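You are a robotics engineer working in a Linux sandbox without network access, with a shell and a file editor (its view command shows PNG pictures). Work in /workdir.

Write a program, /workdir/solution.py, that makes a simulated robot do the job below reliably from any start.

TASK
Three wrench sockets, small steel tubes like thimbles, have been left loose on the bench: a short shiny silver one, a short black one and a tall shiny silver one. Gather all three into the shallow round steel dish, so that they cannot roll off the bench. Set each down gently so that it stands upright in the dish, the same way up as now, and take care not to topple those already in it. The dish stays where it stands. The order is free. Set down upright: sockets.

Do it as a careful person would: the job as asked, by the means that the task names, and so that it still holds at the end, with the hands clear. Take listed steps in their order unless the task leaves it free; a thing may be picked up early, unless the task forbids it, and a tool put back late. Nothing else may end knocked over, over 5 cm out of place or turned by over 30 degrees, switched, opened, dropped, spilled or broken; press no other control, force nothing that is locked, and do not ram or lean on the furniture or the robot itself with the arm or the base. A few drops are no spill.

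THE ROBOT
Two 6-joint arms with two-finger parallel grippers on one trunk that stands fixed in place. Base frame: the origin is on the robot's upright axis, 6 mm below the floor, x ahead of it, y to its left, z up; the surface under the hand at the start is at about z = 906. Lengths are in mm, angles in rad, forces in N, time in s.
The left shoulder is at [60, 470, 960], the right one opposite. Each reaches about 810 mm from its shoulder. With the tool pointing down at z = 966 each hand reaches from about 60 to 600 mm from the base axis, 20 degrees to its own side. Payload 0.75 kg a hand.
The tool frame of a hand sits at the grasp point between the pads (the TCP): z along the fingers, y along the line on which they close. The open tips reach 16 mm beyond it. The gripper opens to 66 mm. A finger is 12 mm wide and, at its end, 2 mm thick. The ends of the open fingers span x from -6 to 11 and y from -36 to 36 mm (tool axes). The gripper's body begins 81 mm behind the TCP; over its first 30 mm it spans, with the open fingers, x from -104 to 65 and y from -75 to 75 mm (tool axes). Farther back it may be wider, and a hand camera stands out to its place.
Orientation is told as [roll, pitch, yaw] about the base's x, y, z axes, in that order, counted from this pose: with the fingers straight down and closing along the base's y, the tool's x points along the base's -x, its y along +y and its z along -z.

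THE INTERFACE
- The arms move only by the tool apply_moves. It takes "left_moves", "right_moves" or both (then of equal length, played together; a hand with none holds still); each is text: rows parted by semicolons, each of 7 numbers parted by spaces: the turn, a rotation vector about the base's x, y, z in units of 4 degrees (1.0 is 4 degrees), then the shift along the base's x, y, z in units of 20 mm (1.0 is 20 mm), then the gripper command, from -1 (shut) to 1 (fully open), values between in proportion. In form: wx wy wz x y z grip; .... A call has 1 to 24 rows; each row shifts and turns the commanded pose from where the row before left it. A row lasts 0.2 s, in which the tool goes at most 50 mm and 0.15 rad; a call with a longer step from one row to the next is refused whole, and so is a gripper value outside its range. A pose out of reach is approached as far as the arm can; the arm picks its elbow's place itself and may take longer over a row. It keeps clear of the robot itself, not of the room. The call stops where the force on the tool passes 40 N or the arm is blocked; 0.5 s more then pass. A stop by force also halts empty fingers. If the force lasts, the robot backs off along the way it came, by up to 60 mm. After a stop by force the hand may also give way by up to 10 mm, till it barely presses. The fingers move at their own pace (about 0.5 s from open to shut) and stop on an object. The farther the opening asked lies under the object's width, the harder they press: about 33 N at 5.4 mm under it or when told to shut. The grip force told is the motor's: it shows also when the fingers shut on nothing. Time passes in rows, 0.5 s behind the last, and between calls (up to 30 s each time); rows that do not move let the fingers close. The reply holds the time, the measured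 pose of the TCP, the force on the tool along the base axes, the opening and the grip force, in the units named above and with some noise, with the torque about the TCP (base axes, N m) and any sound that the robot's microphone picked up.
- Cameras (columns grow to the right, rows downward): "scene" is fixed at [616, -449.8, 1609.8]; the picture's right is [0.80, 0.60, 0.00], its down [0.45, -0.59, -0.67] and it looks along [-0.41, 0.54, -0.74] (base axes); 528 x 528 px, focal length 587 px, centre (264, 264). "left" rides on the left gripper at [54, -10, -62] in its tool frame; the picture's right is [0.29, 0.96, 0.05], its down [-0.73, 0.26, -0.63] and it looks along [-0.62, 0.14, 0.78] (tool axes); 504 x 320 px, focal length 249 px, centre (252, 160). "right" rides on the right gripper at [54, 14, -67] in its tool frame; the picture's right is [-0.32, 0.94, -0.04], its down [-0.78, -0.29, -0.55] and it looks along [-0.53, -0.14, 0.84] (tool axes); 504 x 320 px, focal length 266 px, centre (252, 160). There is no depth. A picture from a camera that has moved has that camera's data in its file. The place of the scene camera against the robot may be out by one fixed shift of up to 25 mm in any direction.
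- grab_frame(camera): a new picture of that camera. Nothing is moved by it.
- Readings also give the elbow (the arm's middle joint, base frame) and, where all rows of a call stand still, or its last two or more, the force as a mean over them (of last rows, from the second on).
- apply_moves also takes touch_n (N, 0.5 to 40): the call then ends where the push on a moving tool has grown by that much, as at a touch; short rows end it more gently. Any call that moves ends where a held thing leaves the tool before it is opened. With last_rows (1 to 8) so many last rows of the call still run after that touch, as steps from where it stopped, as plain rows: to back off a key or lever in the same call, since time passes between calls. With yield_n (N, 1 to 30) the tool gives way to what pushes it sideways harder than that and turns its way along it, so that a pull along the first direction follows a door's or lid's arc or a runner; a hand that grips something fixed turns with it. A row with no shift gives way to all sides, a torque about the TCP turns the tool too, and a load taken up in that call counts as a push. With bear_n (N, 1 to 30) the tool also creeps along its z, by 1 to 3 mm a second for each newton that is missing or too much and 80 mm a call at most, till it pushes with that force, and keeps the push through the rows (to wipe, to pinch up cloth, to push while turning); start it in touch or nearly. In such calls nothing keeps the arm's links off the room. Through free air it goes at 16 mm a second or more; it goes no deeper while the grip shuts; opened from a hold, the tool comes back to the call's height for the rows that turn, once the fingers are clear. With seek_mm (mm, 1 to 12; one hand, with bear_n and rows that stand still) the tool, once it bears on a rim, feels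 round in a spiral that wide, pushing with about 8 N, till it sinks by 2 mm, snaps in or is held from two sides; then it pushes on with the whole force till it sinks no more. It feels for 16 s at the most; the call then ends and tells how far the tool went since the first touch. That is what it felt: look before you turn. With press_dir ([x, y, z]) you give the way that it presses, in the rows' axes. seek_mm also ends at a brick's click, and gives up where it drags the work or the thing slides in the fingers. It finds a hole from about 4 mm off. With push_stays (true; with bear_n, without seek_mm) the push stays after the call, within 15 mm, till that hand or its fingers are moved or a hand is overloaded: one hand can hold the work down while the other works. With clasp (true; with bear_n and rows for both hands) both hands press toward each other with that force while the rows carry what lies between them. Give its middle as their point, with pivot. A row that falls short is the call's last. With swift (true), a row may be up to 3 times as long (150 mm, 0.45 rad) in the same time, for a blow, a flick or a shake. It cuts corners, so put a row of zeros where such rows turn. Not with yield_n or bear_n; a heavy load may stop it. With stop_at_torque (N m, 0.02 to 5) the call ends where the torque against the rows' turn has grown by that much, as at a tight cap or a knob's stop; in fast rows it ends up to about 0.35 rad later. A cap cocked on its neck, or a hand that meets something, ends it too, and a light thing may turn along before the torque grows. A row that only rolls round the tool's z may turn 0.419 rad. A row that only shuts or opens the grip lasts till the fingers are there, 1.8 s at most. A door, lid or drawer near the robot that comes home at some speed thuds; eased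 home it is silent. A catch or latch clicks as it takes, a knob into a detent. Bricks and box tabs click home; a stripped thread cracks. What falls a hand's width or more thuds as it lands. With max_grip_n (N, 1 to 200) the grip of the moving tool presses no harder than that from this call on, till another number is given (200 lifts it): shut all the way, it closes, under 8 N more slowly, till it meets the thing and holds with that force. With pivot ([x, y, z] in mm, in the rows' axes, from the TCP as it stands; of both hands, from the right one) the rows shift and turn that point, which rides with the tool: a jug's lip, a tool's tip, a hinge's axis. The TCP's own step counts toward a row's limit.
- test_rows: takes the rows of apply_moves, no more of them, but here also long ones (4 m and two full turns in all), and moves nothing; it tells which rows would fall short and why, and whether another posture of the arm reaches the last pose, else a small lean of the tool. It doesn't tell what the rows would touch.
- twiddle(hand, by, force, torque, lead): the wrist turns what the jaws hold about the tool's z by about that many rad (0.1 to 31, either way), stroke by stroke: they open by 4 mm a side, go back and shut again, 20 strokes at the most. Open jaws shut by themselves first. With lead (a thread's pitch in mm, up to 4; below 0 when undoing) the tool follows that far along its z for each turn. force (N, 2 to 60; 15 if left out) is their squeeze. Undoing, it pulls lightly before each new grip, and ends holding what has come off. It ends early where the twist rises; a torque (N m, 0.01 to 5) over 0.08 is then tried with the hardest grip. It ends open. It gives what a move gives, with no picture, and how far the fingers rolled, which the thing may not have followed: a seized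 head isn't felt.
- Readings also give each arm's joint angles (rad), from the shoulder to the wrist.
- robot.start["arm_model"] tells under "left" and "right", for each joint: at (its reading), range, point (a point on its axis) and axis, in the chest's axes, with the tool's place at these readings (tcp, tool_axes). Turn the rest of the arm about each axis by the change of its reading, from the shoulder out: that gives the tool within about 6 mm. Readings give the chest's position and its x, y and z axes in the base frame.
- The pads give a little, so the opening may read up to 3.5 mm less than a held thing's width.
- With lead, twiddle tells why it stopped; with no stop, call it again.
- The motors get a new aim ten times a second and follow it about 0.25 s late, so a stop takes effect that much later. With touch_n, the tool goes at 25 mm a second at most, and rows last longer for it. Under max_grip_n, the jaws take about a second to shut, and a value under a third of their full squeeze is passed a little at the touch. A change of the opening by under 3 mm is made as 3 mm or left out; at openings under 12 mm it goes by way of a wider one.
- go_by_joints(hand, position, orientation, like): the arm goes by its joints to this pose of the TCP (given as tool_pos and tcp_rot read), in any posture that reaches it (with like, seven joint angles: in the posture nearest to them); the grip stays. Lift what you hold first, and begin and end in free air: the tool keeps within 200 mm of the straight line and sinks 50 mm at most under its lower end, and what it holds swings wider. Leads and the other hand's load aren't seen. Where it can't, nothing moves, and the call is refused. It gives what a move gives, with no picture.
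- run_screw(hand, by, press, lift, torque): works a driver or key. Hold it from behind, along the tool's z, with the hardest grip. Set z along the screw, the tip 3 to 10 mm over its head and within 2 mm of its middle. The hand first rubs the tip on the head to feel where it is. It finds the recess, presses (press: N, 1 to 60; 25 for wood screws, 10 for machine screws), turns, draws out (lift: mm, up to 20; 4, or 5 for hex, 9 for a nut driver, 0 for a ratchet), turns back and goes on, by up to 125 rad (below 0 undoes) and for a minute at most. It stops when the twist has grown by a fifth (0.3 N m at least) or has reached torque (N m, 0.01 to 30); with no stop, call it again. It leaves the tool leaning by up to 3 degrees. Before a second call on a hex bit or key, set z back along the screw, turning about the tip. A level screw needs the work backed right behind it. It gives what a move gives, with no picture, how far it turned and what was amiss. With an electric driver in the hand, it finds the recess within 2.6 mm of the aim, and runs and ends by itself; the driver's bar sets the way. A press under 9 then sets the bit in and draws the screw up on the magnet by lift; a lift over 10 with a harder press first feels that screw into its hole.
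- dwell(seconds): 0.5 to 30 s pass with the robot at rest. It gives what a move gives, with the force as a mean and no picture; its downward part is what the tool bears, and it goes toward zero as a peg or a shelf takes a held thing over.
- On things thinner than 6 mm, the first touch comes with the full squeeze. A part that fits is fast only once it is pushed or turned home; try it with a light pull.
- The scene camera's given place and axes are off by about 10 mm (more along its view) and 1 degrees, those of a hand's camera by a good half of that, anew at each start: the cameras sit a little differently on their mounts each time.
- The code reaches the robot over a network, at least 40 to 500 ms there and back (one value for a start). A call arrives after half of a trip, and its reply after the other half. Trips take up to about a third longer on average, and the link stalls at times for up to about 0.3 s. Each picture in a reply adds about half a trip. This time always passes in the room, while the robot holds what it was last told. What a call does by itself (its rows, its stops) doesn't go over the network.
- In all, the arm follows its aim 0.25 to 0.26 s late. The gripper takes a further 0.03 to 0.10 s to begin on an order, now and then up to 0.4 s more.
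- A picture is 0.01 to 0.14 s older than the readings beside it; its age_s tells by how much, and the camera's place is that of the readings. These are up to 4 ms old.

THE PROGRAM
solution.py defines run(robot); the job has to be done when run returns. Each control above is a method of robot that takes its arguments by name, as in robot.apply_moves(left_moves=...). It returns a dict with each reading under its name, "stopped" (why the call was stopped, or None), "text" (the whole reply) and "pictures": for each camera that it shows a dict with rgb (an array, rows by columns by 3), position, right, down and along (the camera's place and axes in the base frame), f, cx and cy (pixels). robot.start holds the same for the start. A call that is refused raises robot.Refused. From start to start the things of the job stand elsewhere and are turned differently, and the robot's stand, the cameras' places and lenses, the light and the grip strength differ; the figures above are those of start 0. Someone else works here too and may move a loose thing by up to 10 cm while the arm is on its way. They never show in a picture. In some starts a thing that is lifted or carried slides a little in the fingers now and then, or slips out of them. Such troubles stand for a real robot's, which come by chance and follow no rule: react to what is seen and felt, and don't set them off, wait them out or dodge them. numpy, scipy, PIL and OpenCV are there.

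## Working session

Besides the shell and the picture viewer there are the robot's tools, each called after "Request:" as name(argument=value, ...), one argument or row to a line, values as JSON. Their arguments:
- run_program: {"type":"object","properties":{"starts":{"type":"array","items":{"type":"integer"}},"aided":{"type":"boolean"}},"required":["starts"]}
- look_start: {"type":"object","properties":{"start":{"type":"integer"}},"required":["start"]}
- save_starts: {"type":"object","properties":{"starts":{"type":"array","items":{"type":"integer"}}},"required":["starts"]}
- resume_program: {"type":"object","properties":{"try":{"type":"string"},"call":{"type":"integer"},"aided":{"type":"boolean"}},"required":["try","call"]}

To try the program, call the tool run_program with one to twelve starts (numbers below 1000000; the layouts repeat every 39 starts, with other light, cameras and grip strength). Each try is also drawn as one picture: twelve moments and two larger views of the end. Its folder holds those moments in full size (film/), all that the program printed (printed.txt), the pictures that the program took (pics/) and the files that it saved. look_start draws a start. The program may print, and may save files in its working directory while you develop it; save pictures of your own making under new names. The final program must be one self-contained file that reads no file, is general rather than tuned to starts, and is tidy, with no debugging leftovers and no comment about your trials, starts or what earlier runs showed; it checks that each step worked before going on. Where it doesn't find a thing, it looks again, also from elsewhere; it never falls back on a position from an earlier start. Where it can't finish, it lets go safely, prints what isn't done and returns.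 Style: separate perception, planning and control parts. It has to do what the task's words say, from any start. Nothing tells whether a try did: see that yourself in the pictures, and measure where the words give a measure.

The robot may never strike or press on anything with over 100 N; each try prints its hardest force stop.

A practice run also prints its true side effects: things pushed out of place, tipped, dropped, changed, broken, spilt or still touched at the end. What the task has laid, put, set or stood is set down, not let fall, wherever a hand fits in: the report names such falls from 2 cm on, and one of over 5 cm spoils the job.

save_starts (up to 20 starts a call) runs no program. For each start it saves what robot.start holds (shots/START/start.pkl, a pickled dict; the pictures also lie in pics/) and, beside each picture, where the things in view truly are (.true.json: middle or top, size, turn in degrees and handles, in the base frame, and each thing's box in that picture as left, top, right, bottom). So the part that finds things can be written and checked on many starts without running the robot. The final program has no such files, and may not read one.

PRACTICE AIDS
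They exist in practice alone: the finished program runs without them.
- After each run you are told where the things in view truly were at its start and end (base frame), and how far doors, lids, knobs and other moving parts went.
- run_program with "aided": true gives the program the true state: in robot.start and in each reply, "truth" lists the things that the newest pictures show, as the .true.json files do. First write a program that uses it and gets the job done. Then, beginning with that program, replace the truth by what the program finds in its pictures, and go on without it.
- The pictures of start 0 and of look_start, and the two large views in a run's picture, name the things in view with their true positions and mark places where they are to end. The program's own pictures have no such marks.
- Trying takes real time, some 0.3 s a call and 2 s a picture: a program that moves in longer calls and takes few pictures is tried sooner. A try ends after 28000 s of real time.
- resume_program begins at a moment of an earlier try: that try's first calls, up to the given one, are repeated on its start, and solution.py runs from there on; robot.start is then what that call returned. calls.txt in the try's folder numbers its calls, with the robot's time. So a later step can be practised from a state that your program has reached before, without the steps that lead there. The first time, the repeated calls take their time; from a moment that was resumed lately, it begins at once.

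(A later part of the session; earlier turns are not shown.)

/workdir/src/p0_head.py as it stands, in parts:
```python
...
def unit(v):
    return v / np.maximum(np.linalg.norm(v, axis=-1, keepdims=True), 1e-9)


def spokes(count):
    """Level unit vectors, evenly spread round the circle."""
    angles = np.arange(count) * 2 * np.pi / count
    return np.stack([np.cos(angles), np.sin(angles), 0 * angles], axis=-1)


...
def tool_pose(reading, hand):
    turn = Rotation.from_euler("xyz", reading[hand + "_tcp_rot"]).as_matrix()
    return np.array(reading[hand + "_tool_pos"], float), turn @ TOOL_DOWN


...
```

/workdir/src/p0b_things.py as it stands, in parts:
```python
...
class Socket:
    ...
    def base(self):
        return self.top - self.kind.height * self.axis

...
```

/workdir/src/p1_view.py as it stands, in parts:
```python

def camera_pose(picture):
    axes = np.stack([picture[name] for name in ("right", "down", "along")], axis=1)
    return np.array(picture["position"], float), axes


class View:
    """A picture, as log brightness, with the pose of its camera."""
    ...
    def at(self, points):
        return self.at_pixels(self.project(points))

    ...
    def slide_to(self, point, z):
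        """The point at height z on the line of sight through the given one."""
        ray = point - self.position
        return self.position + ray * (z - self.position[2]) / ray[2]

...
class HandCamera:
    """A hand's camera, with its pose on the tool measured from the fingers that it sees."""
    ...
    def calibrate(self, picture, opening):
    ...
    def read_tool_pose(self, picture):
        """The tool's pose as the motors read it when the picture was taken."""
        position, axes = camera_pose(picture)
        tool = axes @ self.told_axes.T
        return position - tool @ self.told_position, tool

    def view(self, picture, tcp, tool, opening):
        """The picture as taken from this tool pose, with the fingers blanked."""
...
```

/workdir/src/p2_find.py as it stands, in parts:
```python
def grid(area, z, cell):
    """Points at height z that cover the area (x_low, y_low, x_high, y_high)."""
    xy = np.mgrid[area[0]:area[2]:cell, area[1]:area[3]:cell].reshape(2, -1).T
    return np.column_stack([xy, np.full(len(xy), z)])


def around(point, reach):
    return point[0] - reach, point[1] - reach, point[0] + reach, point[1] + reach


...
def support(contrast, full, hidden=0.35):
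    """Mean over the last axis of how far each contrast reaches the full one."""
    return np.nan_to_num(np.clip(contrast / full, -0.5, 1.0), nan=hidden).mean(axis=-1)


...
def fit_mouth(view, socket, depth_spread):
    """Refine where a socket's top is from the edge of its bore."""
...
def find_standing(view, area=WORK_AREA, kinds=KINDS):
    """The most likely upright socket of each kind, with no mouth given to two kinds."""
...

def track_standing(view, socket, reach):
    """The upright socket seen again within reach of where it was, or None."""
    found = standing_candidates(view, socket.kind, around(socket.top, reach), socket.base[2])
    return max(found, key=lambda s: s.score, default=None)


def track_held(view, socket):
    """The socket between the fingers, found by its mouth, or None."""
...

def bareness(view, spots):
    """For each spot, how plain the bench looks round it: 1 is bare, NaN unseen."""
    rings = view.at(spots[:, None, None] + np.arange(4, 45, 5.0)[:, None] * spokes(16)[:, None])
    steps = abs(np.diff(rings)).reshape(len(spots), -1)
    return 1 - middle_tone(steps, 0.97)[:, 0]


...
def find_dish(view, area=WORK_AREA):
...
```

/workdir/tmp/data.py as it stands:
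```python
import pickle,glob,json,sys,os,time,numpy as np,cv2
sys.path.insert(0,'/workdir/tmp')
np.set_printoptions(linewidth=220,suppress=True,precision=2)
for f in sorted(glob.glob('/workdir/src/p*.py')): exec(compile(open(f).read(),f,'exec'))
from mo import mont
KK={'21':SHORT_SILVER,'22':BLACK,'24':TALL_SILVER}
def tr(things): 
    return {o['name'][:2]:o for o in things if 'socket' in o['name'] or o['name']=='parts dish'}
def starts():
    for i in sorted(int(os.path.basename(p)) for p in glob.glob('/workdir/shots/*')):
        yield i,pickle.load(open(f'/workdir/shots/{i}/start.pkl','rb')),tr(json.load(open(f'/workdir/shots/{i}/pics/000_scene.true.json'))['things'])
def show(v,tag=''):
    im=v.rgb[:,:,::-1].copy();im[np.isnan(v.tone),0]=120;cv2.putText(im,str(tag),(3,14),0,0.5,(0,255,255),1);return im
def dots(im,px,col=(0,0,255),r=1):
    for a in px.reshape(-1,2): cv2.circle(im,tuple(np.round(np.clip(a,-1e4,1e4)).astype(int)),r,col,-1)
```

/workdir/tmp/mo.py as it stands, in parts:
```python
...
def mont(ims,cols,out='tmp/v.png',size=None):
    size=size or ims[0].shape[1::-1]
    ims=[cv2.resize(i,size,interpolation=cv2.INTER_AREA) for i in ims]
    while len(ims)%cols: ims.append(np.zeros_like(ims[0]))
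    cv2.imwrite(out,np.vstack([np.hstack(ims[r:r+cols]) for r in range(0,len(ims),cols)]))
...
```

```bash
cd /workdir && cat tmp/mo.py tmp/a.py tmp/ev.py; ls runs/005_start5 runs/005_start5/pics | head -60; python3 tmp/mo.py 3 runs/005_start2/pics/*left.png runs/005_start2/pics/*right.png
```

```text
import sys,cv2,numpy as np,glob,os
def mont(ims,cols,out='tmp/v.png',size=None):
    size=size or ims[0].shape[1::-1]
    ims=[cv2.resize(i,size,interpolation=cv2.INTER_AREA) for i in ims]
    while len(ims)%cols: ims.append(np.zeros_like(ims[0]))
    cv2.imwrite(out,np.vstack([np.hstack(ims[r:r+cols]) for r in range(0,len(ims),cols)]))
if __name__=='__main__':
    ims=[]
    for f in sys.argv[2:]:
        i=cv2.imread(f);cv2.putText(i,os.path.basename(f)[:-4],(3,14),0,0.5,(0,255,255),1);ims.append(i)
    mont(ims,int(sys.argv[1]))
from data import *
S=spokes(72);TT=np.cross(UP,S);ims=[];rows=[]
def fit(v,o,free):
    D=o['size'][0];z0=o['foot_top_z'][0];c=np.array([*o['centre'][:2],z0])
    def ol(x): 
        b=x[:3];return v.edges(np.r_[b+S*x[3]*D+UP*x[5]*D,b+S*x[4]*D+UP*.209*D],np.r_[TT,TT])
    G=c+np.c_[np.mgrid[-60:60.1:2,-60:60.1:2].reshape(2,-1).T,np.zeros(61*61)]
    sc=np.clip(np.nan_to_num(v.at(G[:,None]+S*(.34*D-4)+UP*4)-v.at(G[:,None]+S*(.34*D+4)+UP*4)),-.5,.4).mean(1);g=G[sc.argmax()]
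    x,ok=fit_outline(v,ol,[*g,.34,.475,.025],[5,5,.001,.03,.03,free],(8,5,3,2),polarity=np.r_[-np.ones(72),np.zeros(72)],contrast=.05)
    im=show(v);dots(im,ol(x)[0]);return x,ok,im,c
for i,c,v,T,st in shots():
    if c!='scene':continue
    x,ok,im,c=fit(v,T['pa'],.03);rows.append([*(x[:2]-c[:2]),*x[3:]*100,np.nanmean(ok),T['pa']['size'][0],T['pa']['size'][2]/T['pa']['size'][0]*100,c[2]])
rows=np.array(rows);print(np.median(rows,0),rows.std(0),rows.min(0),rows.max(0),sep='\n')
for st in [2,4,5,7,13,14]:
    for tag,c,v,T,last in explog(f'runs/005_start{st}/log.pkl'):
        if tag=='vpa':
            x,ok,im,c=fit(v,T['pa'],1e-5);ims.append(im);print(st,x[:2]-c[:2],x[3:]*100,np.nanmean(ok),v.position[2]-c[2])
mont(ims[1::2],3)
from data import *
import time
KK={'21':SHORT_SILVER,'22':BLACK,'24':TALL_SILVER};AREA=(220,-450,700,450)
def allviews():
    for i,c,v,T,st in shots():
        if c=='scene': yield f'{i}{c}',v,T
    for st in [2,4,7,13,14]:
        for n,(tag,c,v,T,last) in enumerate(explog(f'runs/005_start{st}/log.pkl')):
            if n in (0,6,12,14): yield f'r{st}{tag}',v,T
for name,v,T in allviews():
    t0=time.time();s=f'{name:8s}'
    for k,K in KK.items():
        C=socket_candidates(v,K,AREA,901);s+=f' |{k}: '
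        for c in C:
            lab='--'
            for k2 in KK:
                t=top(T[k2])
                if np.linalg.norm(v.slide_to(c.top,t[2])-t)<(55 if 'scene' in name else 30): lab=k2
            if c.look>.5 or lab==k: s+=f'{lab} {c.look:.2f} f{c.fit:.1f} z{c.rise:.0f}'+(f' t{c.tall:.1f}; ' if K.shiny else '; ')
    d=find_dish(v,AREA,901)
    print(s,'| D',np.round(d.base[:2]-T['pa']['centre'][:2]),f"{d.radius/T['pa']['size'][0]:.3f} {d.score:.2f}",f'{time.time()-t0:.1f}s')
runs/005_start5:
calls.txt
film
film.png
log.pkl
pics
printed.txt
solution.py

runs/005_start5/pics:
000_left.json
000_left.png
000_right.json
000_right.png
000_scene.json
000_scene.png
008_left.json
008_left.png
010_left.json
010_left.png
013_left.json
013_left.png
015_left.json
015_left.png
017_left.json
017_left.png
019_left.json
019_left.png
024_left.json
024_left.png
027_left.json
027_left.png
029_left.json
029_left.png
031_left.json
031_left.png
033_left.json
033_left.png
036_left.json
036_left.png
041_left.json
041_left.png
043_left.json
043_left.png
048_right.json
048_right.png
050_right.json
050_right.png
053_right.json
053_right.png
055_right.json
055_right.png
058_right.json
058_right.png
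060_right.json
060_right.png
```

View /workdir/tmp/v.png

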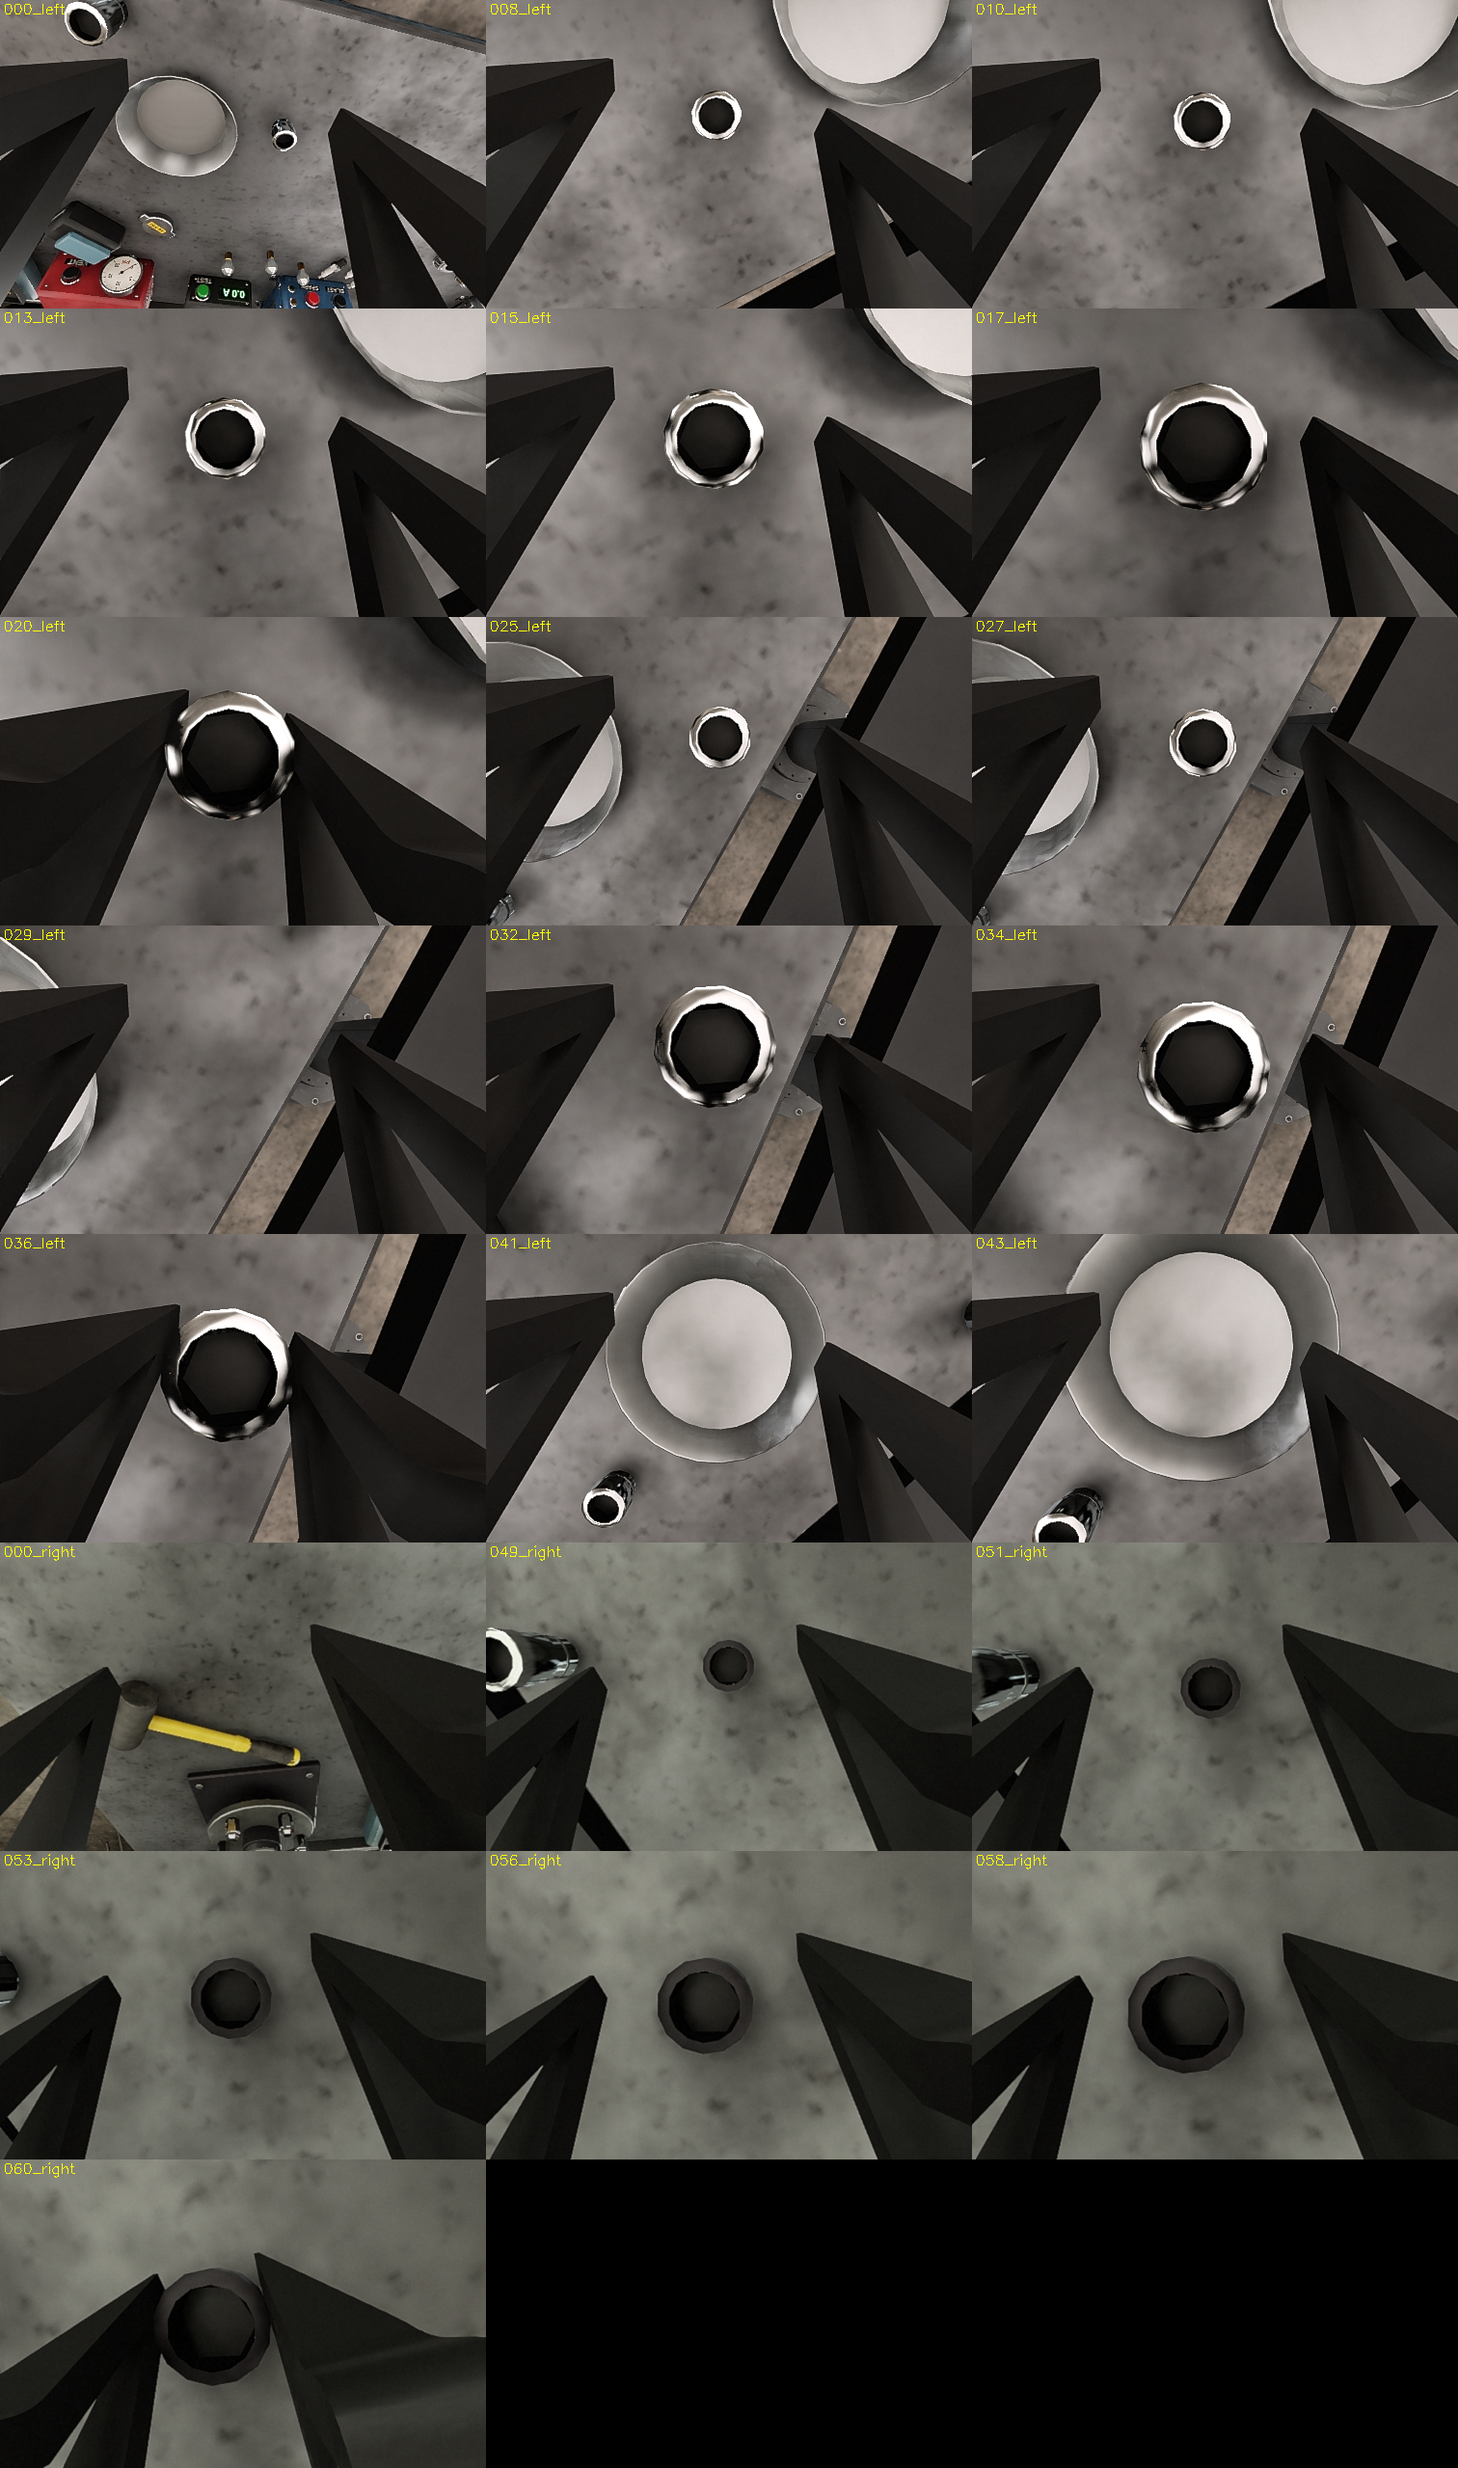

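View /workdir/start0/pics/000_scene.png

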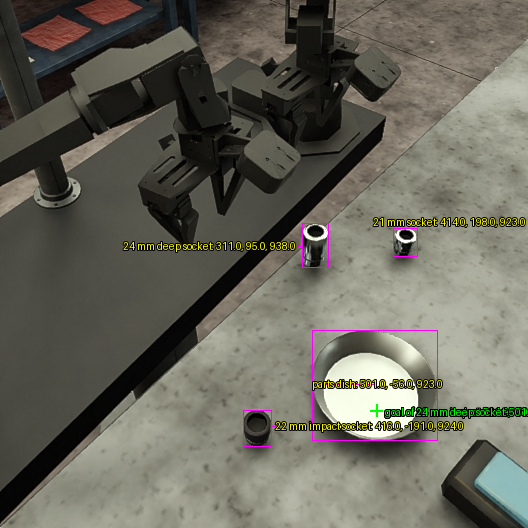

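```bash
cd /workdir && cat > tmp/ev.py <<'E'
from data import *
def topof(o,z0): return np.array([*o['centre'][:2],o['foot_top_z'][1]-z0])
for i,st,T in starts():
    t0=time.time()
    pic=st['pictures']['scene'];p,ax=camera_pose(pic);v=View(pic,p-903*UP,ax)
    F=find_standing(v);d=find_dish(v);s=f'{i:2d} '
    for k,K in KK.items():
        if k not in T: s+=f' {k}:(hidden) '+('FP' if K in F else '');continue
        t=topof(T[k],903)
        s+=f' {k}:'+(f'{np.round(v.slide_to(F[K].top,K.height)-t)[:2]} {F[K].score:.2f}' if K in F else 'MISS')
    print(s,' D',None if d is None else (np.round(d.base[:2]-T['pa']['centre'][:2]),round(d.score,2)),f'{time.time()-t0:.1f}s')
E
cd tmp && python3 ev.py
```

```text
 0  21:[-21.  30.] 0.94 22:[-15.  11.] 0.91 24:[-24.  25.] 0.94  D (array([-14.,  14.]), np.float64(0.96)) 0.8s
 1  21:[-52.  -7.] 0.94 22:[-52.  -9.] 0.99 24:[-54.  -9.] 0.98  D (array([-47.,  -8.]), np.float64(0.95)) 0.9s
 2  21:[ 34. -14.] 0.96 22:[ 37. -19.] 0.86 24:[ 35. -17.] 0.81  D (array([ 30., -16.]), np.float64(0.94)) 0.9s
 3  21:[ -5. -11.] 0.94 22:[ -4. -10.] 0.96 24:[ -5. -11.] 0.97  D (array([ -4., -11.]), np.float64(0.98)) 0.8s
 4  21:[-17.  -8.] 0.91 22:[-21.  -7.] 0.95 24:[-20.  -6.] 0.96  D (array([-15., -11.]), np.float64(0.92)) 0.6s
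 5  21:[ -7. -20.] 0.96 22:[ -9. -26.] 0.99 24:[ -9. -23.] 0.99  D (array([ -7., -23.]), np.float64(0.78)) 0.7s
 6  21:[16. 12.] 0.90 22:[16. 18.] 0.91 24:[19. 10.] 0.87  D (array([15., 14.]), np.float64(0.89)) 0.6s
 7  21:[7. 6.] 0.98 22:[16.  1.] 0.85 24:[ 6. -0.] 0.99  D (array([13.,  7.]), np.float64(0.83)) 0.7s
 8  21:[  3. -22.] 0.91 22:[ 11. -21.] 0.94 24:[ 10. -25.] 0.97  D (array([  5., -21.]), np.float64(0.98)) 0.6s
 9  21:[10.  3.] 0.94 22:[18. 11.] 0.83 24:[14.  3.] 0.95  D (array([12.,  7.]), np.float64(0.93)) 0.8s
10  21:[ 3. -8.] 0.96 22:[  5. -11.] 0.99 24:[  3. -10.] 1.00  D (array([ 4., -8.]), np.float64(0.95)) 0.8s
11  21:[ 20. -18.] 0.97 22:[ 18. -21.] 0.97 24:[ 18. -18.] 0.97  D (array([ 21., -20.]), np.float64(0.98)) 0.8s
12  21:[11. 23.] 0.82 22:[11. 12.] 0.94 24:[ 9. 23.] 0.85  D (array([ 9., 12.]), np.float64(0.9)) 0.9s
13  21:[ 0. 18.] 0.99 22:[ 0. 17.] 0.99 24:[ 1. 18.] 1.00  D (array([ 1., 18.]), np.float64(0.99)) 0.7s
14  21:[ 7. 49.] 0.95 22:[ 9. 42.] 0.96 24:[ 7. 46.] 0.99  D (array([ 9., 47.]), np.float64(0.96)) 0.8s
15  21:[ -7. -20.] 0.99 22:[-10. -40.] 0.93 24:[-10. -23.] 0.98  D (array([ -7., -30.]), np.float64(0.83)) 0.7s
16  21:[-7. -8.] 0.97 22:[-10.  -6.] 0.98 24:[-8. -6.] 0.95  D (array([-7., -6.]), np.float64(0.97)) 0.5s
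17  21:[-16.   6.] 0.96 22:[-16.   9.] 0.99 24:[-16.   5.] 0.95  D (array([-15.,   7.]), np.float64(1.0)) 0.8s
18  21:[27.  4.] 0.99 22:[25. -4.] 0.78 24:[22.  2.] 1.00  D (array([27., -2.]), np.float64(0.98)) 0.7s
19  21:[3. 6.] 0.98 22:[1. 1.] 0.96 24:[2. 7.] 0.97  D (array([6., 1.]), np.float64(0.9)) 0.6s
39  21:[-9. -2.] 0.96 22:[ -2. -11.] 0.96 24:[-10.  -6.] 0.96  D (array([-1., -7.]), np.float64(0.96)) 0.6s
40  21:[ 1. -7.] 0.99 22:[-0. -5.] 0.98 24:[ 1. -6.] 0.97  D (array([-2., -6.]), np.float64(0.99)) 0.6s
41  21:[ 35. -26.] 0.79 22:[ 28. -17.] 0.91 24:[ 34. -19.] 0.86  D (array([ 34., -23.]), np.float64(0.98)) 0.9s
42  21:[ 4. 42.] 0.95 22:[ 1. 24.] 0.99 24:[-0. 35.] 0.95  D (array([ 6., 30.]), np.float64(0.87)) 0.7s
43  21:[14. 19.] 0.96 22:[12. 18.] 0.98 24:[13. 19.] 0.96  D (array([15., 17.]), np.float64(0.98)) 0.7s
44  21:[ 10. -15.] 0.95 22:[10. -9.] 0.87 24:[ 11. -11.] 0.98  D (array([ 10., -12.]), np.float64(0.99)) 0.7s
45  21:[ 9. 12.] 0.98 22:[ 5. 12.] 0.91 24:[ 9. 14.] 0.99  D (array([ 8., 12.]), np.float64(0.98)) 0.7s
46  21:[-21.  19.] 0.95 22:[-26.  13.] 0.87 24:[-25.  19.] 0.96  D (array([-21.,  12.]), np.float64(0.97)) 0.7s
47  21:[-13.  15.] 0.95 22:[-12.  11.] 0.97 24:[-13.  12.] 0.99  D (array([-12.,  11.]), np.float64(0.9)) 0.7s
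48  21:[-5. 10.] 0.94 22:[0. 9.] 0.99 24:[-4.  7.] 1.00  D (array([-2., 10.]), np.float64(0.96)) 0.6s
49  21:[-10.   8.] 0.95 22:[-10.  -1.] 0.95 24:[-13.   4.] 0.99  D (array([-9.,  4.]), np.float64(0.99)) 0.8s
50  21:[-12.  -2.] 1.00 22:[-10. -14.] 0.97 24:[-20. -10.] 0.97  D (array([-10.,  -6.]), np.float64(0.94)) 0.8s
51  21:[-24.  32.] 0.85 22:[-10.  13.] 0.92 24:[-26.  29.] 0.90  D (array([-21.,  14.]), np.float64(0.88)) 0.7s
52  21:[  1. -10.] 0.98 22:[ 2. -1.] 0.86 24:[ 2. -9.] 0.95  D (array([ 1., -5.]), np.float64(0.97)) 0.7s
53  21:[-15.  18.] 0.95 22:[-13.  16.] 0.95 24:[-14.  16.] 0.96  D (array([-14.,  17.]), np.float64(0.97)) 0.6s
54  21:[  3. -13.] 0.96 22:[ -3. -29.] 0.94 24:[ -0. -14.] 0.92  D (array([  1., -18.]), np.float64(0.91)) 1.0s
55  21:[ 6. -8.] 0.91 22:[ 2. -2.] 0.95 24:[ 7. -3.] 0.95  D (array([ 4., -4.]), np.float64(0.98)) 0.6s
56  21:[ 18. -12.] 0.97 22:[ 17. -12.] 0.89 24:[ 16. -14.] 1.00  D (array([ 18., -14.]), np.float64(0.98)) 0.9s
57  21:[-0.  9.] 0.97 22:[3. 5.] 0.77 24:[-1.  6.] 0.99  D (array([2., 5.]), np.float64(0.97)) 0.8s
58  21:[-29.  -3.] 0.99 22:[-37. -12.] 0.96 24:[-31.  -2.] 0.99  D (array([-30.,  -8.]), np.float64(0.97)) 0.6s
```

```bash
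cd /workdir && cat > tmp/ev2.py <<'E'
from data import *
def topof(o,z0): return np.array([*o['centre'][:2],o['foot_top_z'][1]-z0])
for n in [2,4,5,7,13,14]:
    L=pickle.load(open(f'/workdir/runs/005_start{n}/log.pkl','rb'))
    st=L[0][4];T=tr(st['truth']);cams={};last={}
    for h in HANDS:
        cams[h]=HandCamera(st['pictures'][h],*tool_pose(st,h));cams[h].calibrate(st['pictures'][h],st[h+'_gripper_width']);last[h]=st
    print(n,[round(c.quality,2) for c in cams.values()])
    for tag,h,cp,cR,r in L:
        if h+'_tool_pos' in r: last[h]=r
        if tag[0] not in 'vh' or not r.get('pictures'):continue
        T.update(tr(r['truth']));pic=r['pictures'][h];c=cams[h];w=last[h][h+'_gripper_width']
        if w>60:c.calibrate(pic,w)
        p,R=c.read_tool_pose(pic);p=p-903*UP;v=c.view(pic,p,R,w);k=tag[1:];t0=time.time()
        if k=='pa':
            d=find_dish(v,around(p,80));F=find_standing(v);print('  ',tag,np.round(d.base[:2]-T[k]['centre'][:2]),round(d.radius/T[k]['size'][0],3),round(d.score,2),[(K.name[:2],round(s.score,2),np.round(s.top-topof(T[[a for a in KK if KK[a] is K][0]],903))) for K,s in F.items()],f'{time.time()-t0:.2f}s');continue
        K=KK[k];t=topof(T[k],903)
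        if tag[0]=='v':
            s=track_standing(v,Socket(K,t),45);dt=time.time()-t0;F=find_standing(v)
            print('  ',tag,round(p[2]),'MISS' if s is None else f'{np.round(s.top-t,1)} {s.score:.2f}',f'{dt:.2f}s',' '.join(f"{K.name[:2]}:{s.score:.2f}:{np.linalg.norm(s.top-topof(T[[a for a in KK if KK[a] is K][0]],903)):.0f}" for K,s in F.items()))
        else:
            s=track_held(v,Socket(K,p+7*UP));print('  ',tag,'MISS' if s is None else np.round(s.top-p,1),np.round((s.top-p)@R,1) if s else '',f'{time.time()-t0:.2f}s')
E
cd tmp && python3 ev2.py
```

```text
2 [np.float64(0.96), np.float64(0.97)]
   v21 134 [-1.5 -4.3  8.6] 0.98 0.01s sh:0.99:10
   v21 110 [-1.3 -3.4  7.9] 0.97 0.01s sh:0.98:9
   v21 63 [-0.3 -1.2  7.2] 0.94 0.01s sh:0.95:7
   v21 42 [0.5 0.1 6.3] 0.94 0.01s sh:0.95:6
   v21 23 [1.1 1.1 5.6] 0.90 0.01s sh:0.90:6
   h21 [ 0.5  0.2 13.1] [  6.7  -0.5 -11.2] 0.01s
   v24 147 [-3.8 -2.4  7.6] 0.95 0.01s ta:0.96:9
   v24 133 [-3.  -2.3  7.4] 0.94 0.01s ta:0.95:8
   v24 93 MISS 0.01s 
   v24 66 [ 0.2 -1.   5.6] 0.77 0.01s ta:0.78:6
   v24 59 [ 0.2 -1.2  5.5] 0.84 0.01s ta:0.85:6
   h24 [0.4 1.3 5.5] [ 1.8 -0.6 -5.3] 0.01s
   vpa [-4. -6.] 0.377 0.94 [('sh', np.float64(0.99), array([-10.,  -7.,   0.]))] 0.14s
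   vpa [-3. -4.] 0.374 0.87 [] 0.12s
   v22 136 [-2.7 -3.7 -0.8] 0.81 0.01s bl:0.80:5
   v22 105 [-2.3 -2.8 -0.5] 0.80 0.01s bl:0.79:4
   v22 62 [-1.4 -2.5 -0.5] 0.87 0.01s bl:0.86:3
   v22 42 [-1.  -2.3 -0.4] 0.88 0.01s bl:0.86:3
   v22 23 [-0.6 -2.  -0.6] 0.88 0.01s bl:0.87:2
   h22 [-0.4 -2.8  4.9] [ 0.1  0.8 -5.6] 0.01s
4 [np.float64(0.94), np.float64(1.0)]
   v21 147 [-2.1  2.7  2.3] 1.00 0.01s sh:1.00:4
   v21 104 [-0.4  2.9  3.1] 1.00 0.01s sh:1.00:4
   v21 68 [1.3 3.5 3.6] 0.95 0.01s sh:0.95:5
   v21 48 [1.9 3.9 3.8] 0.87 0.01s sh:0.87:6
   v21 27 [2.8 4.  3.2] 0.80 0.01s sh:0.80:6
   h21 [-0.1  2.7 10.1] [ 3.  -1.3 -9.9] 0.01s
   v24 151 [-0.5  5.2  3.5] 0.99 0.01s ta:1.00:6
   v24 140 [-0.   5.1  4.1] 0.99 0.01s ta:0.99:6
   v24 98 [1.8 5.  4. ] 0.91 0.01s ta:0.91:7
   v24 78 [2.6 5.1 4.1] 0.86 0.01s ta:0.86:7
   v24 57 MISS 0.01s 
   h24 [ 0.1  4.7 11.6] [  1.9  -1.2 -12.3] 0.01s
   vpa [-3.  2.] 0.383 0.92 [] 0.14s
   vpa [-2.  3.] 0.382 0.86 [] 0.12s
   v22 143 [-1.2 -0.7  6.5] 0.86 0.00s bl:0.87:7
   v22 109 [ 1.2 -1.9  5.7] 0.90 0.01s bl:0.91:6
   v22 68 [ 3.3 -3.6  5.6] 0.93 0.01s bl:0.93:7
   v22 49 [ 4.1 -4.6  5.3] 0.90 0.01s bl:0.91:8
   v22 28 [ 4.9 -5.7  4.7] 0.88 0.01s bl:0.89:9
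   h22 [ 0.  -1.4 10.7] [ 4.3  0.6 -9.9] 0.01s
5 [np.float64(1.0), np.float64(1.0)]
   v21 137 [4.5 6.3 1. ] 1.00 0.01s sh:0.98:8 ta:0.71:24
   v21 98 [2.4 3.1 2.8] 1.00 0.01s sh:0.99:5
   v21 59 [-0.2  0.2  2.8] 1.00 0.01s sh:0.99:3
   v21 38 [-1.8 -1.2  2.7] 0.90 0.01s sh:0.89:3
   v21 19 [-2.9 -2.8  1.9] 0.90 0.01s sh:0.89:5
   h21 [-0.2 -0.3  7.6] [ 3.8  0.4 -6.5] 0.01s
   v24 140 [5.4 0.2 0.9] 1.00 0.01s ta:0.98:5
   v24 126 [ 4.6 -1.1  0.9] 1.00 0.01s ta:0.98:5
   v24 94 [ 1.5 -1.9  1.6] 0.99 0.01s ta:0.98:3
   v24 69 [-0.9 -2.7  1.2] 0.81 0.01s ta:0.79:3
   v24 48 [-3.2 -3.3  0.2] 0.82 0.01s ta:0.80:5
   h24 [ 0.6 -3.6  7.1] [ 6.7  0.4 -4.3] 0.01s
   vpa [9. 2.] 0.366 0.93 [] 0.16s
   vpa [6. 1.] 0.359 0.9 [] 0.14s
   v22 134 [-1.4  2.7  1.2] 0.85 0.01s 
   v22 98 [-1.2  2.4  1.1] 0.86 0.01s bl:0.85:3
   v22 59 MISS 0.00s 
   v22 32 MISS 0.01s 
   v22 18 MISS 0.01s 
   h22 [11.1 -1.2 17.3] [ 14.2   9.  -11.9] 0.01s
7 [np.float64(0.99), np.float64(0.99)]
   v21 154 [-2.8 -1.  -1.4] 1.00 0.01s sh:1.00:3 ta:0.95:6
   v21 107 [-1.5 -0.4  1.3] 1.00 0.01s sh:1.00:2
   v21 69 [-0.2 -0.2  2.5] 0.97 0.01s sh:0.97:3
   v21 52 [ 0.4 -0.1  2.6] 0.89 0.01s sh:0.89:3
   v21 31 [1.1 0.5 2.4] 0.84 0.01s sh:0.84:3
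   h21 [0.3 0.2 9.5] [ 4.8 -0.4 -8.2] 0.01s
   v24 154 [-1.7  1.3  1.8] 0.99 0.01s ta:0.99:3
   v24 141 [-1.2  1.3  2.3] 0.98 0.01s ta:0.98:3
   v24 103 [-0.1  1.5  2.6] 0.89 0.01s ta:0.88:3
   v24 81 [0.5 1.5 2.8] 0.86 0.01s ta:0.86:3
   v24 61 [1.3 1.3 2.9] 0.82 0.01s ta:0.82:3
   h24 [0.3 1.8 8.9] [ 3.1 -0.7 -8.5] 0.01s
   vpa [-4. -2.] 0.387 0.91 [] 0.15s
   vpa [-3. -2.] 0.386 0.92 [] 0.13s
   v22 146 [ 4.4 -1.3 -1.4] 0.84 0.00s bl:0.84:5
   v22 112 [ 2.4  0.3 -2. ] 0.86 0.01s bl:0.86:3
   v22 72 [-0.2  2.3 -2.4] 0.89 0.01s bl:0.90:3
   v22 52 [-1.2  3.1 -2.6] 0.86 0.01s bl:0.86:4
   v22 33 [-2.3  4.1 -2.9] 0.82 0.01s bl:0.79:6
   h22 [1.6 2.9 4. ] [ 4.8 -0.2 -1.8] 0.01s
13 [np.float64(0.94), np.float64(0.99)]
   v21 133 [-6.1  0.   2.8] 0.97 0.01s sh:0.97:7 ta:0.79:17
   v21 109 [-3.6  1.8  2.9] 0.93 0.01s sh:0.93:5 ta:0.90:16
   v21 62 [0.8 5.1 3.5] 0.91 0.01s sh:0.91:6
   v21 45 [2.2 6.4 2.9] 0.88 0.01s sh:0.88:7
   v21 23 [4.  8.  1.8] 0.85 0.01s sh:0.85:9
   h21 [-3.1  6.  11. ] [ -0.1  -1.9 -12.8] 0.01s
   v24 145 [-4.6  4.8  4.2] 0.94 0.01s sh:0.74:10 ta:0.94:8
   v24 134 [-3.5  5.3  4.2] 0.94 0.01s ta:0.94:8
   v24 93 [0.9 7.5 3.3] 0.87 0.01s ta:0.87:8
   v24 73 [2.7 8.2 2.8] 0.79 0.01s ta:0.79:9
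   v24 52 [4.9 9.1 2.8] 0.76 0.01s ta:0.71:11
   h24 [-2.1  5.8 10.1] [ -0.2  -0.8 -11.8] 0.01s
   vpa [-7.  5.] 0.373 0.95 [] 0.15s
   vpa [-4.  7.] 0.369 0.88 [] 0.14s
   v22 136 [-2.3 -1.  -1. ] 0.88 0.01s bl:0.74:24
   v22 104 [-2.2 -0.4 -2.8] 0.90 0.01s bl:0.88:3
   v22 64 [-1.2 -0.3 -1.3] 0.89 0.01s bl:0.75:15
   v22 44 [-0.4 -0.2 -1.7] 0.86 0.01s 
   v22 23 [-0.2 -0.  -1.7] 0.88 0.01s 
   h22 [-0.5 -0.9  4.2] [ 1.2  0.  -4.2] 0.01s
14 [np.float64(0.89), np.float64(0.97)]
   v21 141 [-1.1 -5.5 11.6] 0.90 0.01s sh:0.92:13
   v21 108 [-0.  -2.9 10.8] 0.94 0.01s sh:0.95:11
   v21 65 [ 1.4 -0.3  9.6] 0.86 0.01s sh:0.87:10
   v21 47 [2.3 0.8 9. ] 0.75 0.01s sh:0.76:9
   v21 26 [3.  2.  7.9] 0.69 0.01s 
   h21 MISS  0.01s
   v24 150 [-2.6 -4.5 12.3] 0.92 0.01s ta:0.93:13
   v24 135 [-2.4 -3.8 11.8] 0.90 0.01s ta:0.91:13
   v24 97 [-0.2 -2.3 10.9] 0.82 0.01s ta:0.84:11
   v24 75 [ 1.  -0.9 10.1] 0.76 0.01s ta:0.77:10
   v24 55 MISS 0.01s 
   h24 [ 1.2 -0.3 14.6] [  7.8  -1.1 -12.3] 0.01s
   vpa [-3. -8.] 0.387 0.96 [('sh', np.float64(0.92), array([ 1., -7.,  9.]))] 0.15s
   vpa [-2. -5.] 0.384 0.87 [] 0.13s
   v22 138 [-3.7 -1.5 -1.7] 0.89 0.00s bl:0.89:4
   v22 105 [-3.3 -1.5 -2.6] 0.91 0.01s bl:0.90:4
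   v22 67 [-1.  -1.2 -1. ] 0.91 0.01s bl:0.91:2
   v22 46 [ 0.2 -0.7 -0.7] 0.88 0.01s bl:0.88:1
   v22 26 [ 1.1 -1.  -1. ] 0.85 0.01s bl:0.84:2
   h22 [0.7 0.1 5.2] [ 2.9  0.6 -4.3] 0.01s
```

```bash
cd /workdir && python3 - <<'E'
import sys;sys.path.insert(0,'tmp')
from data import *
ims=[]
for n,want in [(4,[('v24',4),('h24',0)]),(14,[('v21',4),('h21',0),('v24',4),('h24',0)]),(13,[('v22',0),('v22',4),('h22',0)]),(5,[('v22',3),('v22',4),('h22',0)])]:
    L=pickle.load(open(f'/workdir/runs/005_start{n}/log.pkl','rb'))
    for t,i in want:
        tag,h,_,_,r=[e for e in L if e[0]==t][i];im=r['pictures'][h]['rgb'][:,:,::-1].copy();cv2.putText(im,f'{n} {t} {i}',(3,14),0,0.5,(0,255,255),1);ims.append(im)
mont(ims,3)
E
```

```text
(no output)
```

View /workdir/tmp/v.png

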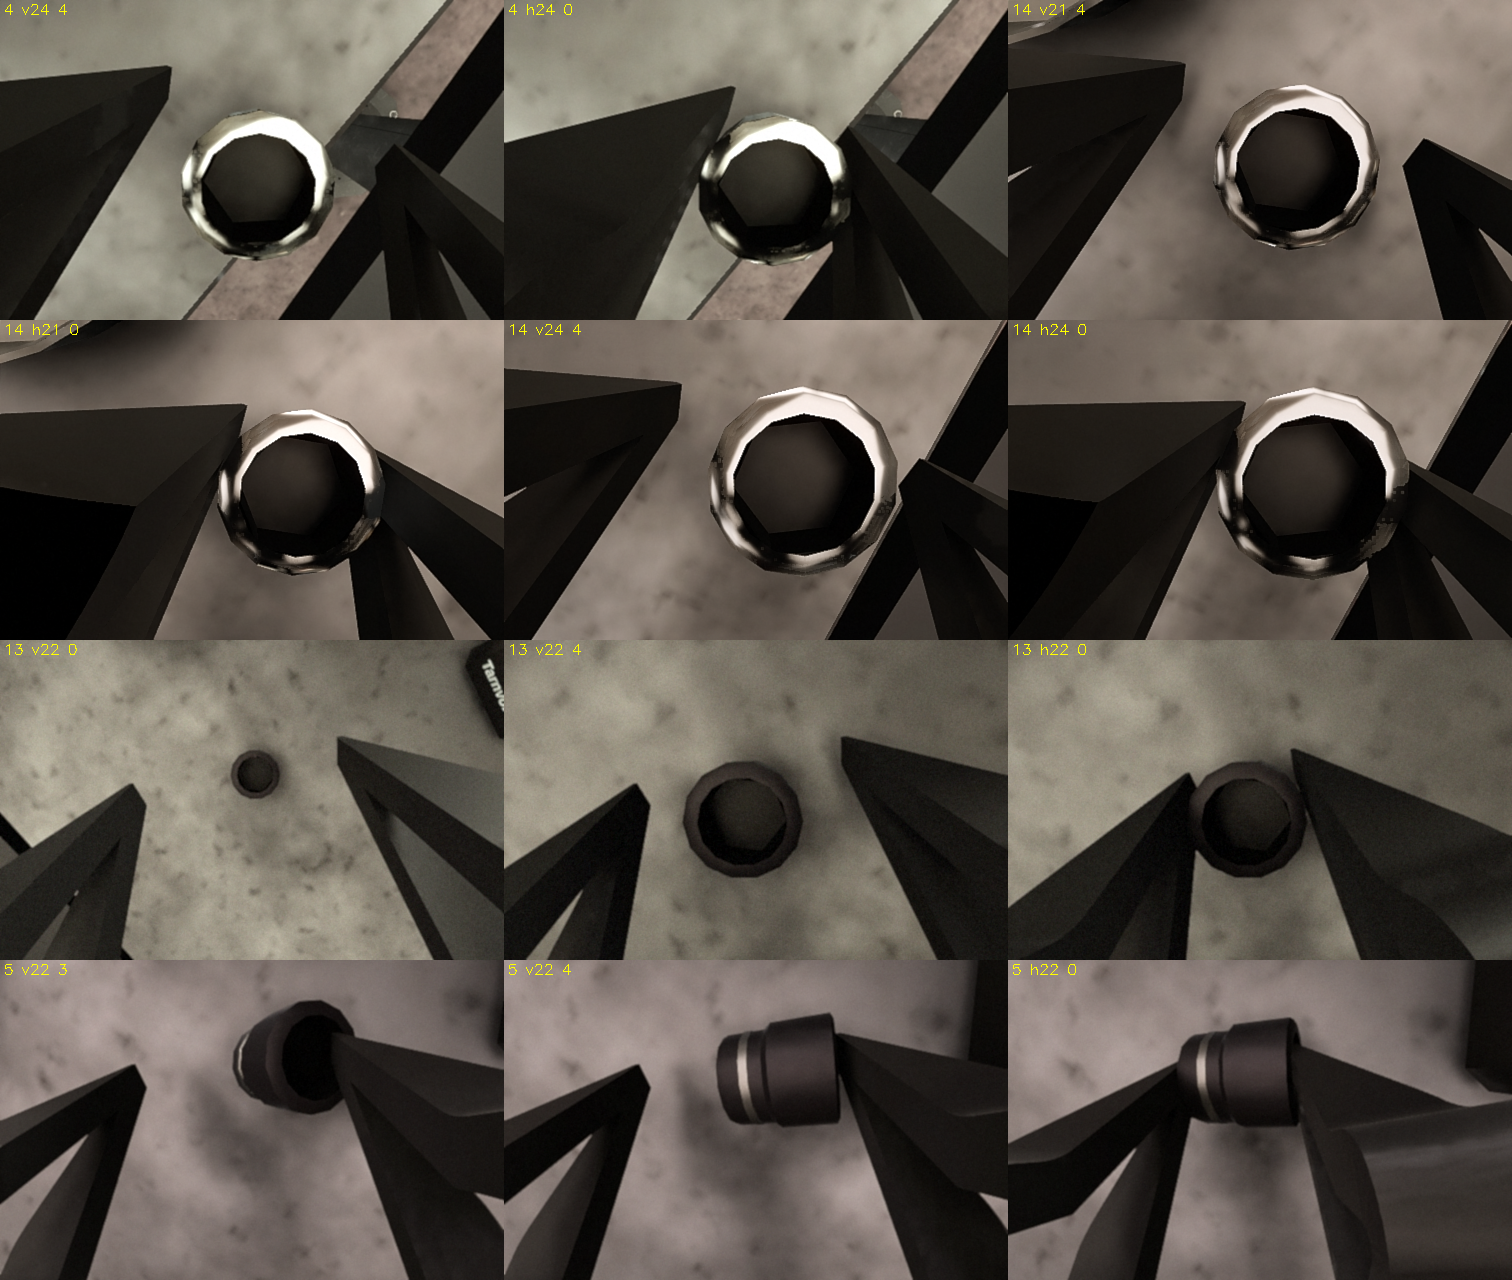

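```bash
cd /workdir && python3 - <<'E'
import re
s=open('src/p2_find.py').read()
a=s.index('def track_standing');b=s.index('def bareness')
s=s[:a]+'''def track_mouth(view, socket, reach):
    """The socket seen again from above, within reach of where it was, or None."""
    kind, out = socket.kind, spokes(24)
    cell = 1.0 if reach < 15 else 1.5
    level = grid(around(socket.top, reach), socket.top[2], cell)
    sight = unit(socket.top - view.position)
    tops = np.concatenate([level + depth * sight for depth in (-12, -6, 0, 6, 12)])
    bore, rim, edge, beyond = (view.at(tops[:, None] + radius * out) for radius in (
        kind.bore - 1.4, kind.bore + 1.4, kind.radius - 1.6, kind.radius + 1.6))
    scores = (0.7 * support(rim - bore, 0.8 if kind.shiny else 0.25)
              + 0.3 * support(abs(beyond - edge) if kind.shiny else beyond - edge, 0.3))
    found, seen = fit_mouth(view, replace(socket, top=tops[scores.argmax()]), 6)
    found.score = scores.max()
    return found if found.score > 0.6 and seen > 0.45 else None


'''+s[b:]
open('src/p2_find.py','w').write(s)
s=open('src/p1_view.py').read()
s=s.replace("\n\ndef camera_pose","\n\n# -------------------------------------------------------------------------- perception\n\ndef camera_pose",1)
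open('src/p1_view.py','w').write(s)
E
cat > tmp/ev2.py <<'E'
from data import *
import inspect
src=inspect.getsource(track_mouth).replace("return found if found.score > 0.6 and seen > 0.45 else None","return found,seen");exec(src)
def topof(o,z0): return np.array([*o['centre'][:2],o['foot_top_z'][1]-z0])
for n in [2,4,5,7,13,14]:
    L=pickle.load(open(f'/workdir/runs/005_start{n}/log.pkl','rb'))
    st=L[0][4];T=tr(st['truth']);cams={};last={};o=''
    for h in HANDS:
        cams[h]=HandCamera(st['pictures'][h],*tool_pose(st,h));cams[h].calibrate(st['pictures'][h],st[h+'_gripper_width']);last[h]=st
    for tag,h,cp,cR,r in L:
        if h+'_tool_pos' in r: last[h]=r
        if tag[0] not in 'vh' or not r.get('pictures'):continue
        T.update(tr(r['truth']));pic=r['pictures'][h];c=cams[h];w=last[h][h+'_gripper_width']
        if w>60:c.calibrate(pic,w)
        p,R=c.read_tool_pose(pic);p=p-903*UP;v=c.view(pic,p,R,w);k=tag[1:];t0=time.time()
        if k=='pa':continue
        K=KK[k];t=topof(T[k],903)
        s,seen=track_mouth(v,Socket(K,t if tag[0]=='v' else p+7*UP),10)
        f,fs=track_mouth(v,Socket(K,t+[30,0,0]),10)
        o+=f' {s.score:.2f}/{seen:.2f} z{s.top[2]-t[2]:.0f} ({f.score:.2f})'
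        if tag[0]=='h':print(n,k,o);o=''
E
cd tmp && python3 ev2.py
```

```text
2 21  1.00/1.00 z9 (0.19) 0.99/1.00 z8 (0.17) 0.99/1.00 z7 (0.20) 0.97/0.96 z6 (0.21) 0.92/0.84 z6 (0.28) 0.69/0.57 z6 (0.32)
2 24  0.96/1.00 z8 (0.19) 0.97/1.00 z7 (0.19) 0.35/0.00 z9 (0.35) 0.94/0.91 z6 (0.34) 0.89/0.88 z5 (0.33) 0.78/0.80 z5 (0.42)
2 22  0.99/1.00 z-1 (0.13) 0.99/1.00 z-0 (0.17) 0.99/1.00 z-1 (0.21) 1.00/1.00 z-0 (0.26) 0.99/1.00 z-1 (0.29) 0.80/0.95 z-0 (0.39)
4 21  0.99/1.00 z2 (0.18) 1.00/1.00 z3 (0.19) 0.96/1.00 z4 (0.19) 0.94/0.96 z4 (0.29) 0.94/0.93 z3 (0.28) 0.69/0.57 z4 (0.36)
4 24  1.00/1.00 z3 (0.19) 0.99/1.00 z4 (0.22) 0.94/0.96 z4 (0.27) 0.96/0.95 z4 (0.32) 0.96/0.89 z4 (0.32) 0.69/0.55 z5 (0.37)
4 22  1.00/1.00 z7 (0.24) 1.00/1.00 z6 (0.26) 1.00/1.00 z6 (0.33) 1.00/1.00 z5 (0.35) 1.00/1.00 z5 (0.38) 0.83/0.86 z5 (0.39)
5 21  0.98/1.00 z1 (0.16) 0.98/1.00 z2 (0.16) 0.98/1.00 z3 (0.18) 0.95/0.96 z3 (0.19) 0.95/0.95 z2 (0.23) 0.77/0.70 z2 (0.27)
5 24  1.00/1.00 z0 (0.20) 1.00/1.00 z1 (0.24) 0.99/1.00 z1 (0.27) 0.96/0.98 z1 (0.30) 0.95/0.96 z0 (0.29) 0.81/0.79 z1 (0.37)
5 22  0.98/1.00 z1 (0.19) 1.00/1.00 z1 (0.24) 0.35/0.00 z10 (0.35) 0.73/0.57 z8 (0.33) 0.63/0.45 z7 (0.32) 0.63/0.50 z6 (0.33)
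7 21  0.98/1.00 z-1 (0.14) 0.98/1.00 z1 (0.16) 0.95/1.00 z2 (0.19) 0.94/0.98 z3 (0.24) 0.91/0.88 z2 (0.24) 0.71/0.68 z1 (0.34)
7 24  0.96/1.00 z2 (0.16) 0.96/1.00 z2 (0.17) 0.96/0.98 z3 (0.25) 0.97/0.96 z3 (0.32) 0.92/0.95 z3 (0.31) 0.77/0.64 z3 (0.41)
7 22  1.00/1.00 z-1 (0.18) 1.00/1.00 z-2 (0.21) 0.99/1.00 z-2 (0.24) 0.93/1.00 z-3 (0.26) 0.89/1.00 z-3 (0.27) 0.81/0.86 z-2 (0.39)
13 21  0.97/1.00 z2 (0.14) 0.96/1.00 z3 (0.16) 0.94/0.96 z3 (0.19) 0.95/0.95 z3 (0.26) 0.89/0.84 z2 (0.33) 0.70/0.64 z5 (0.32)
13 24  0.98/1.00 z4 (0.19) 0.97/1.00 z4 (0.18) 0.96/0.93 z3 (0.22) 0.95/0.89 z3 (0.27) 0.91/0.84 z3 (0.34) 0.68/0.66 z1 (0.36)
13 22  0.92/0.98 z-1 (0.08) 0.98/1.00 z-3 (0.13) 0.90/1.00 z-1 (0.21) 0.92/0.62 z13 (0.31) 0.92/1.00 z-2 (0.35) 0.82/0.95 z-1 (0.36)
14 21  0.99/1.00 z11 (0.19) 0.97/1.00 z11 (0.21) 0.95/1.00 z10 (0.30) 0.98/0.96 z9 (0.33) 0.95/0.88 z8 (0.37) 0.64/0.48 z8 (0.36)
14 24  0.97/1.00 z12 (0.16) 0.93/0.98 z12 (0.19) 0.94/0.96 z11 (0.26) 0.93/0.95 z10 (0.31) 0.85/0.86 z9 (0.35) 0.70/0.52 z8 (0.40)
14 22  1.00/1.00 z-1 (0.11) 1.00/1.00 z-3 (0.17) 1.00/1.00 z-1 (0.20) 0.98/1.00 z-1 (0.25) 0.93/1.00 z-1 (0.31) 0.75/0.88 z-0 (0.36)
```

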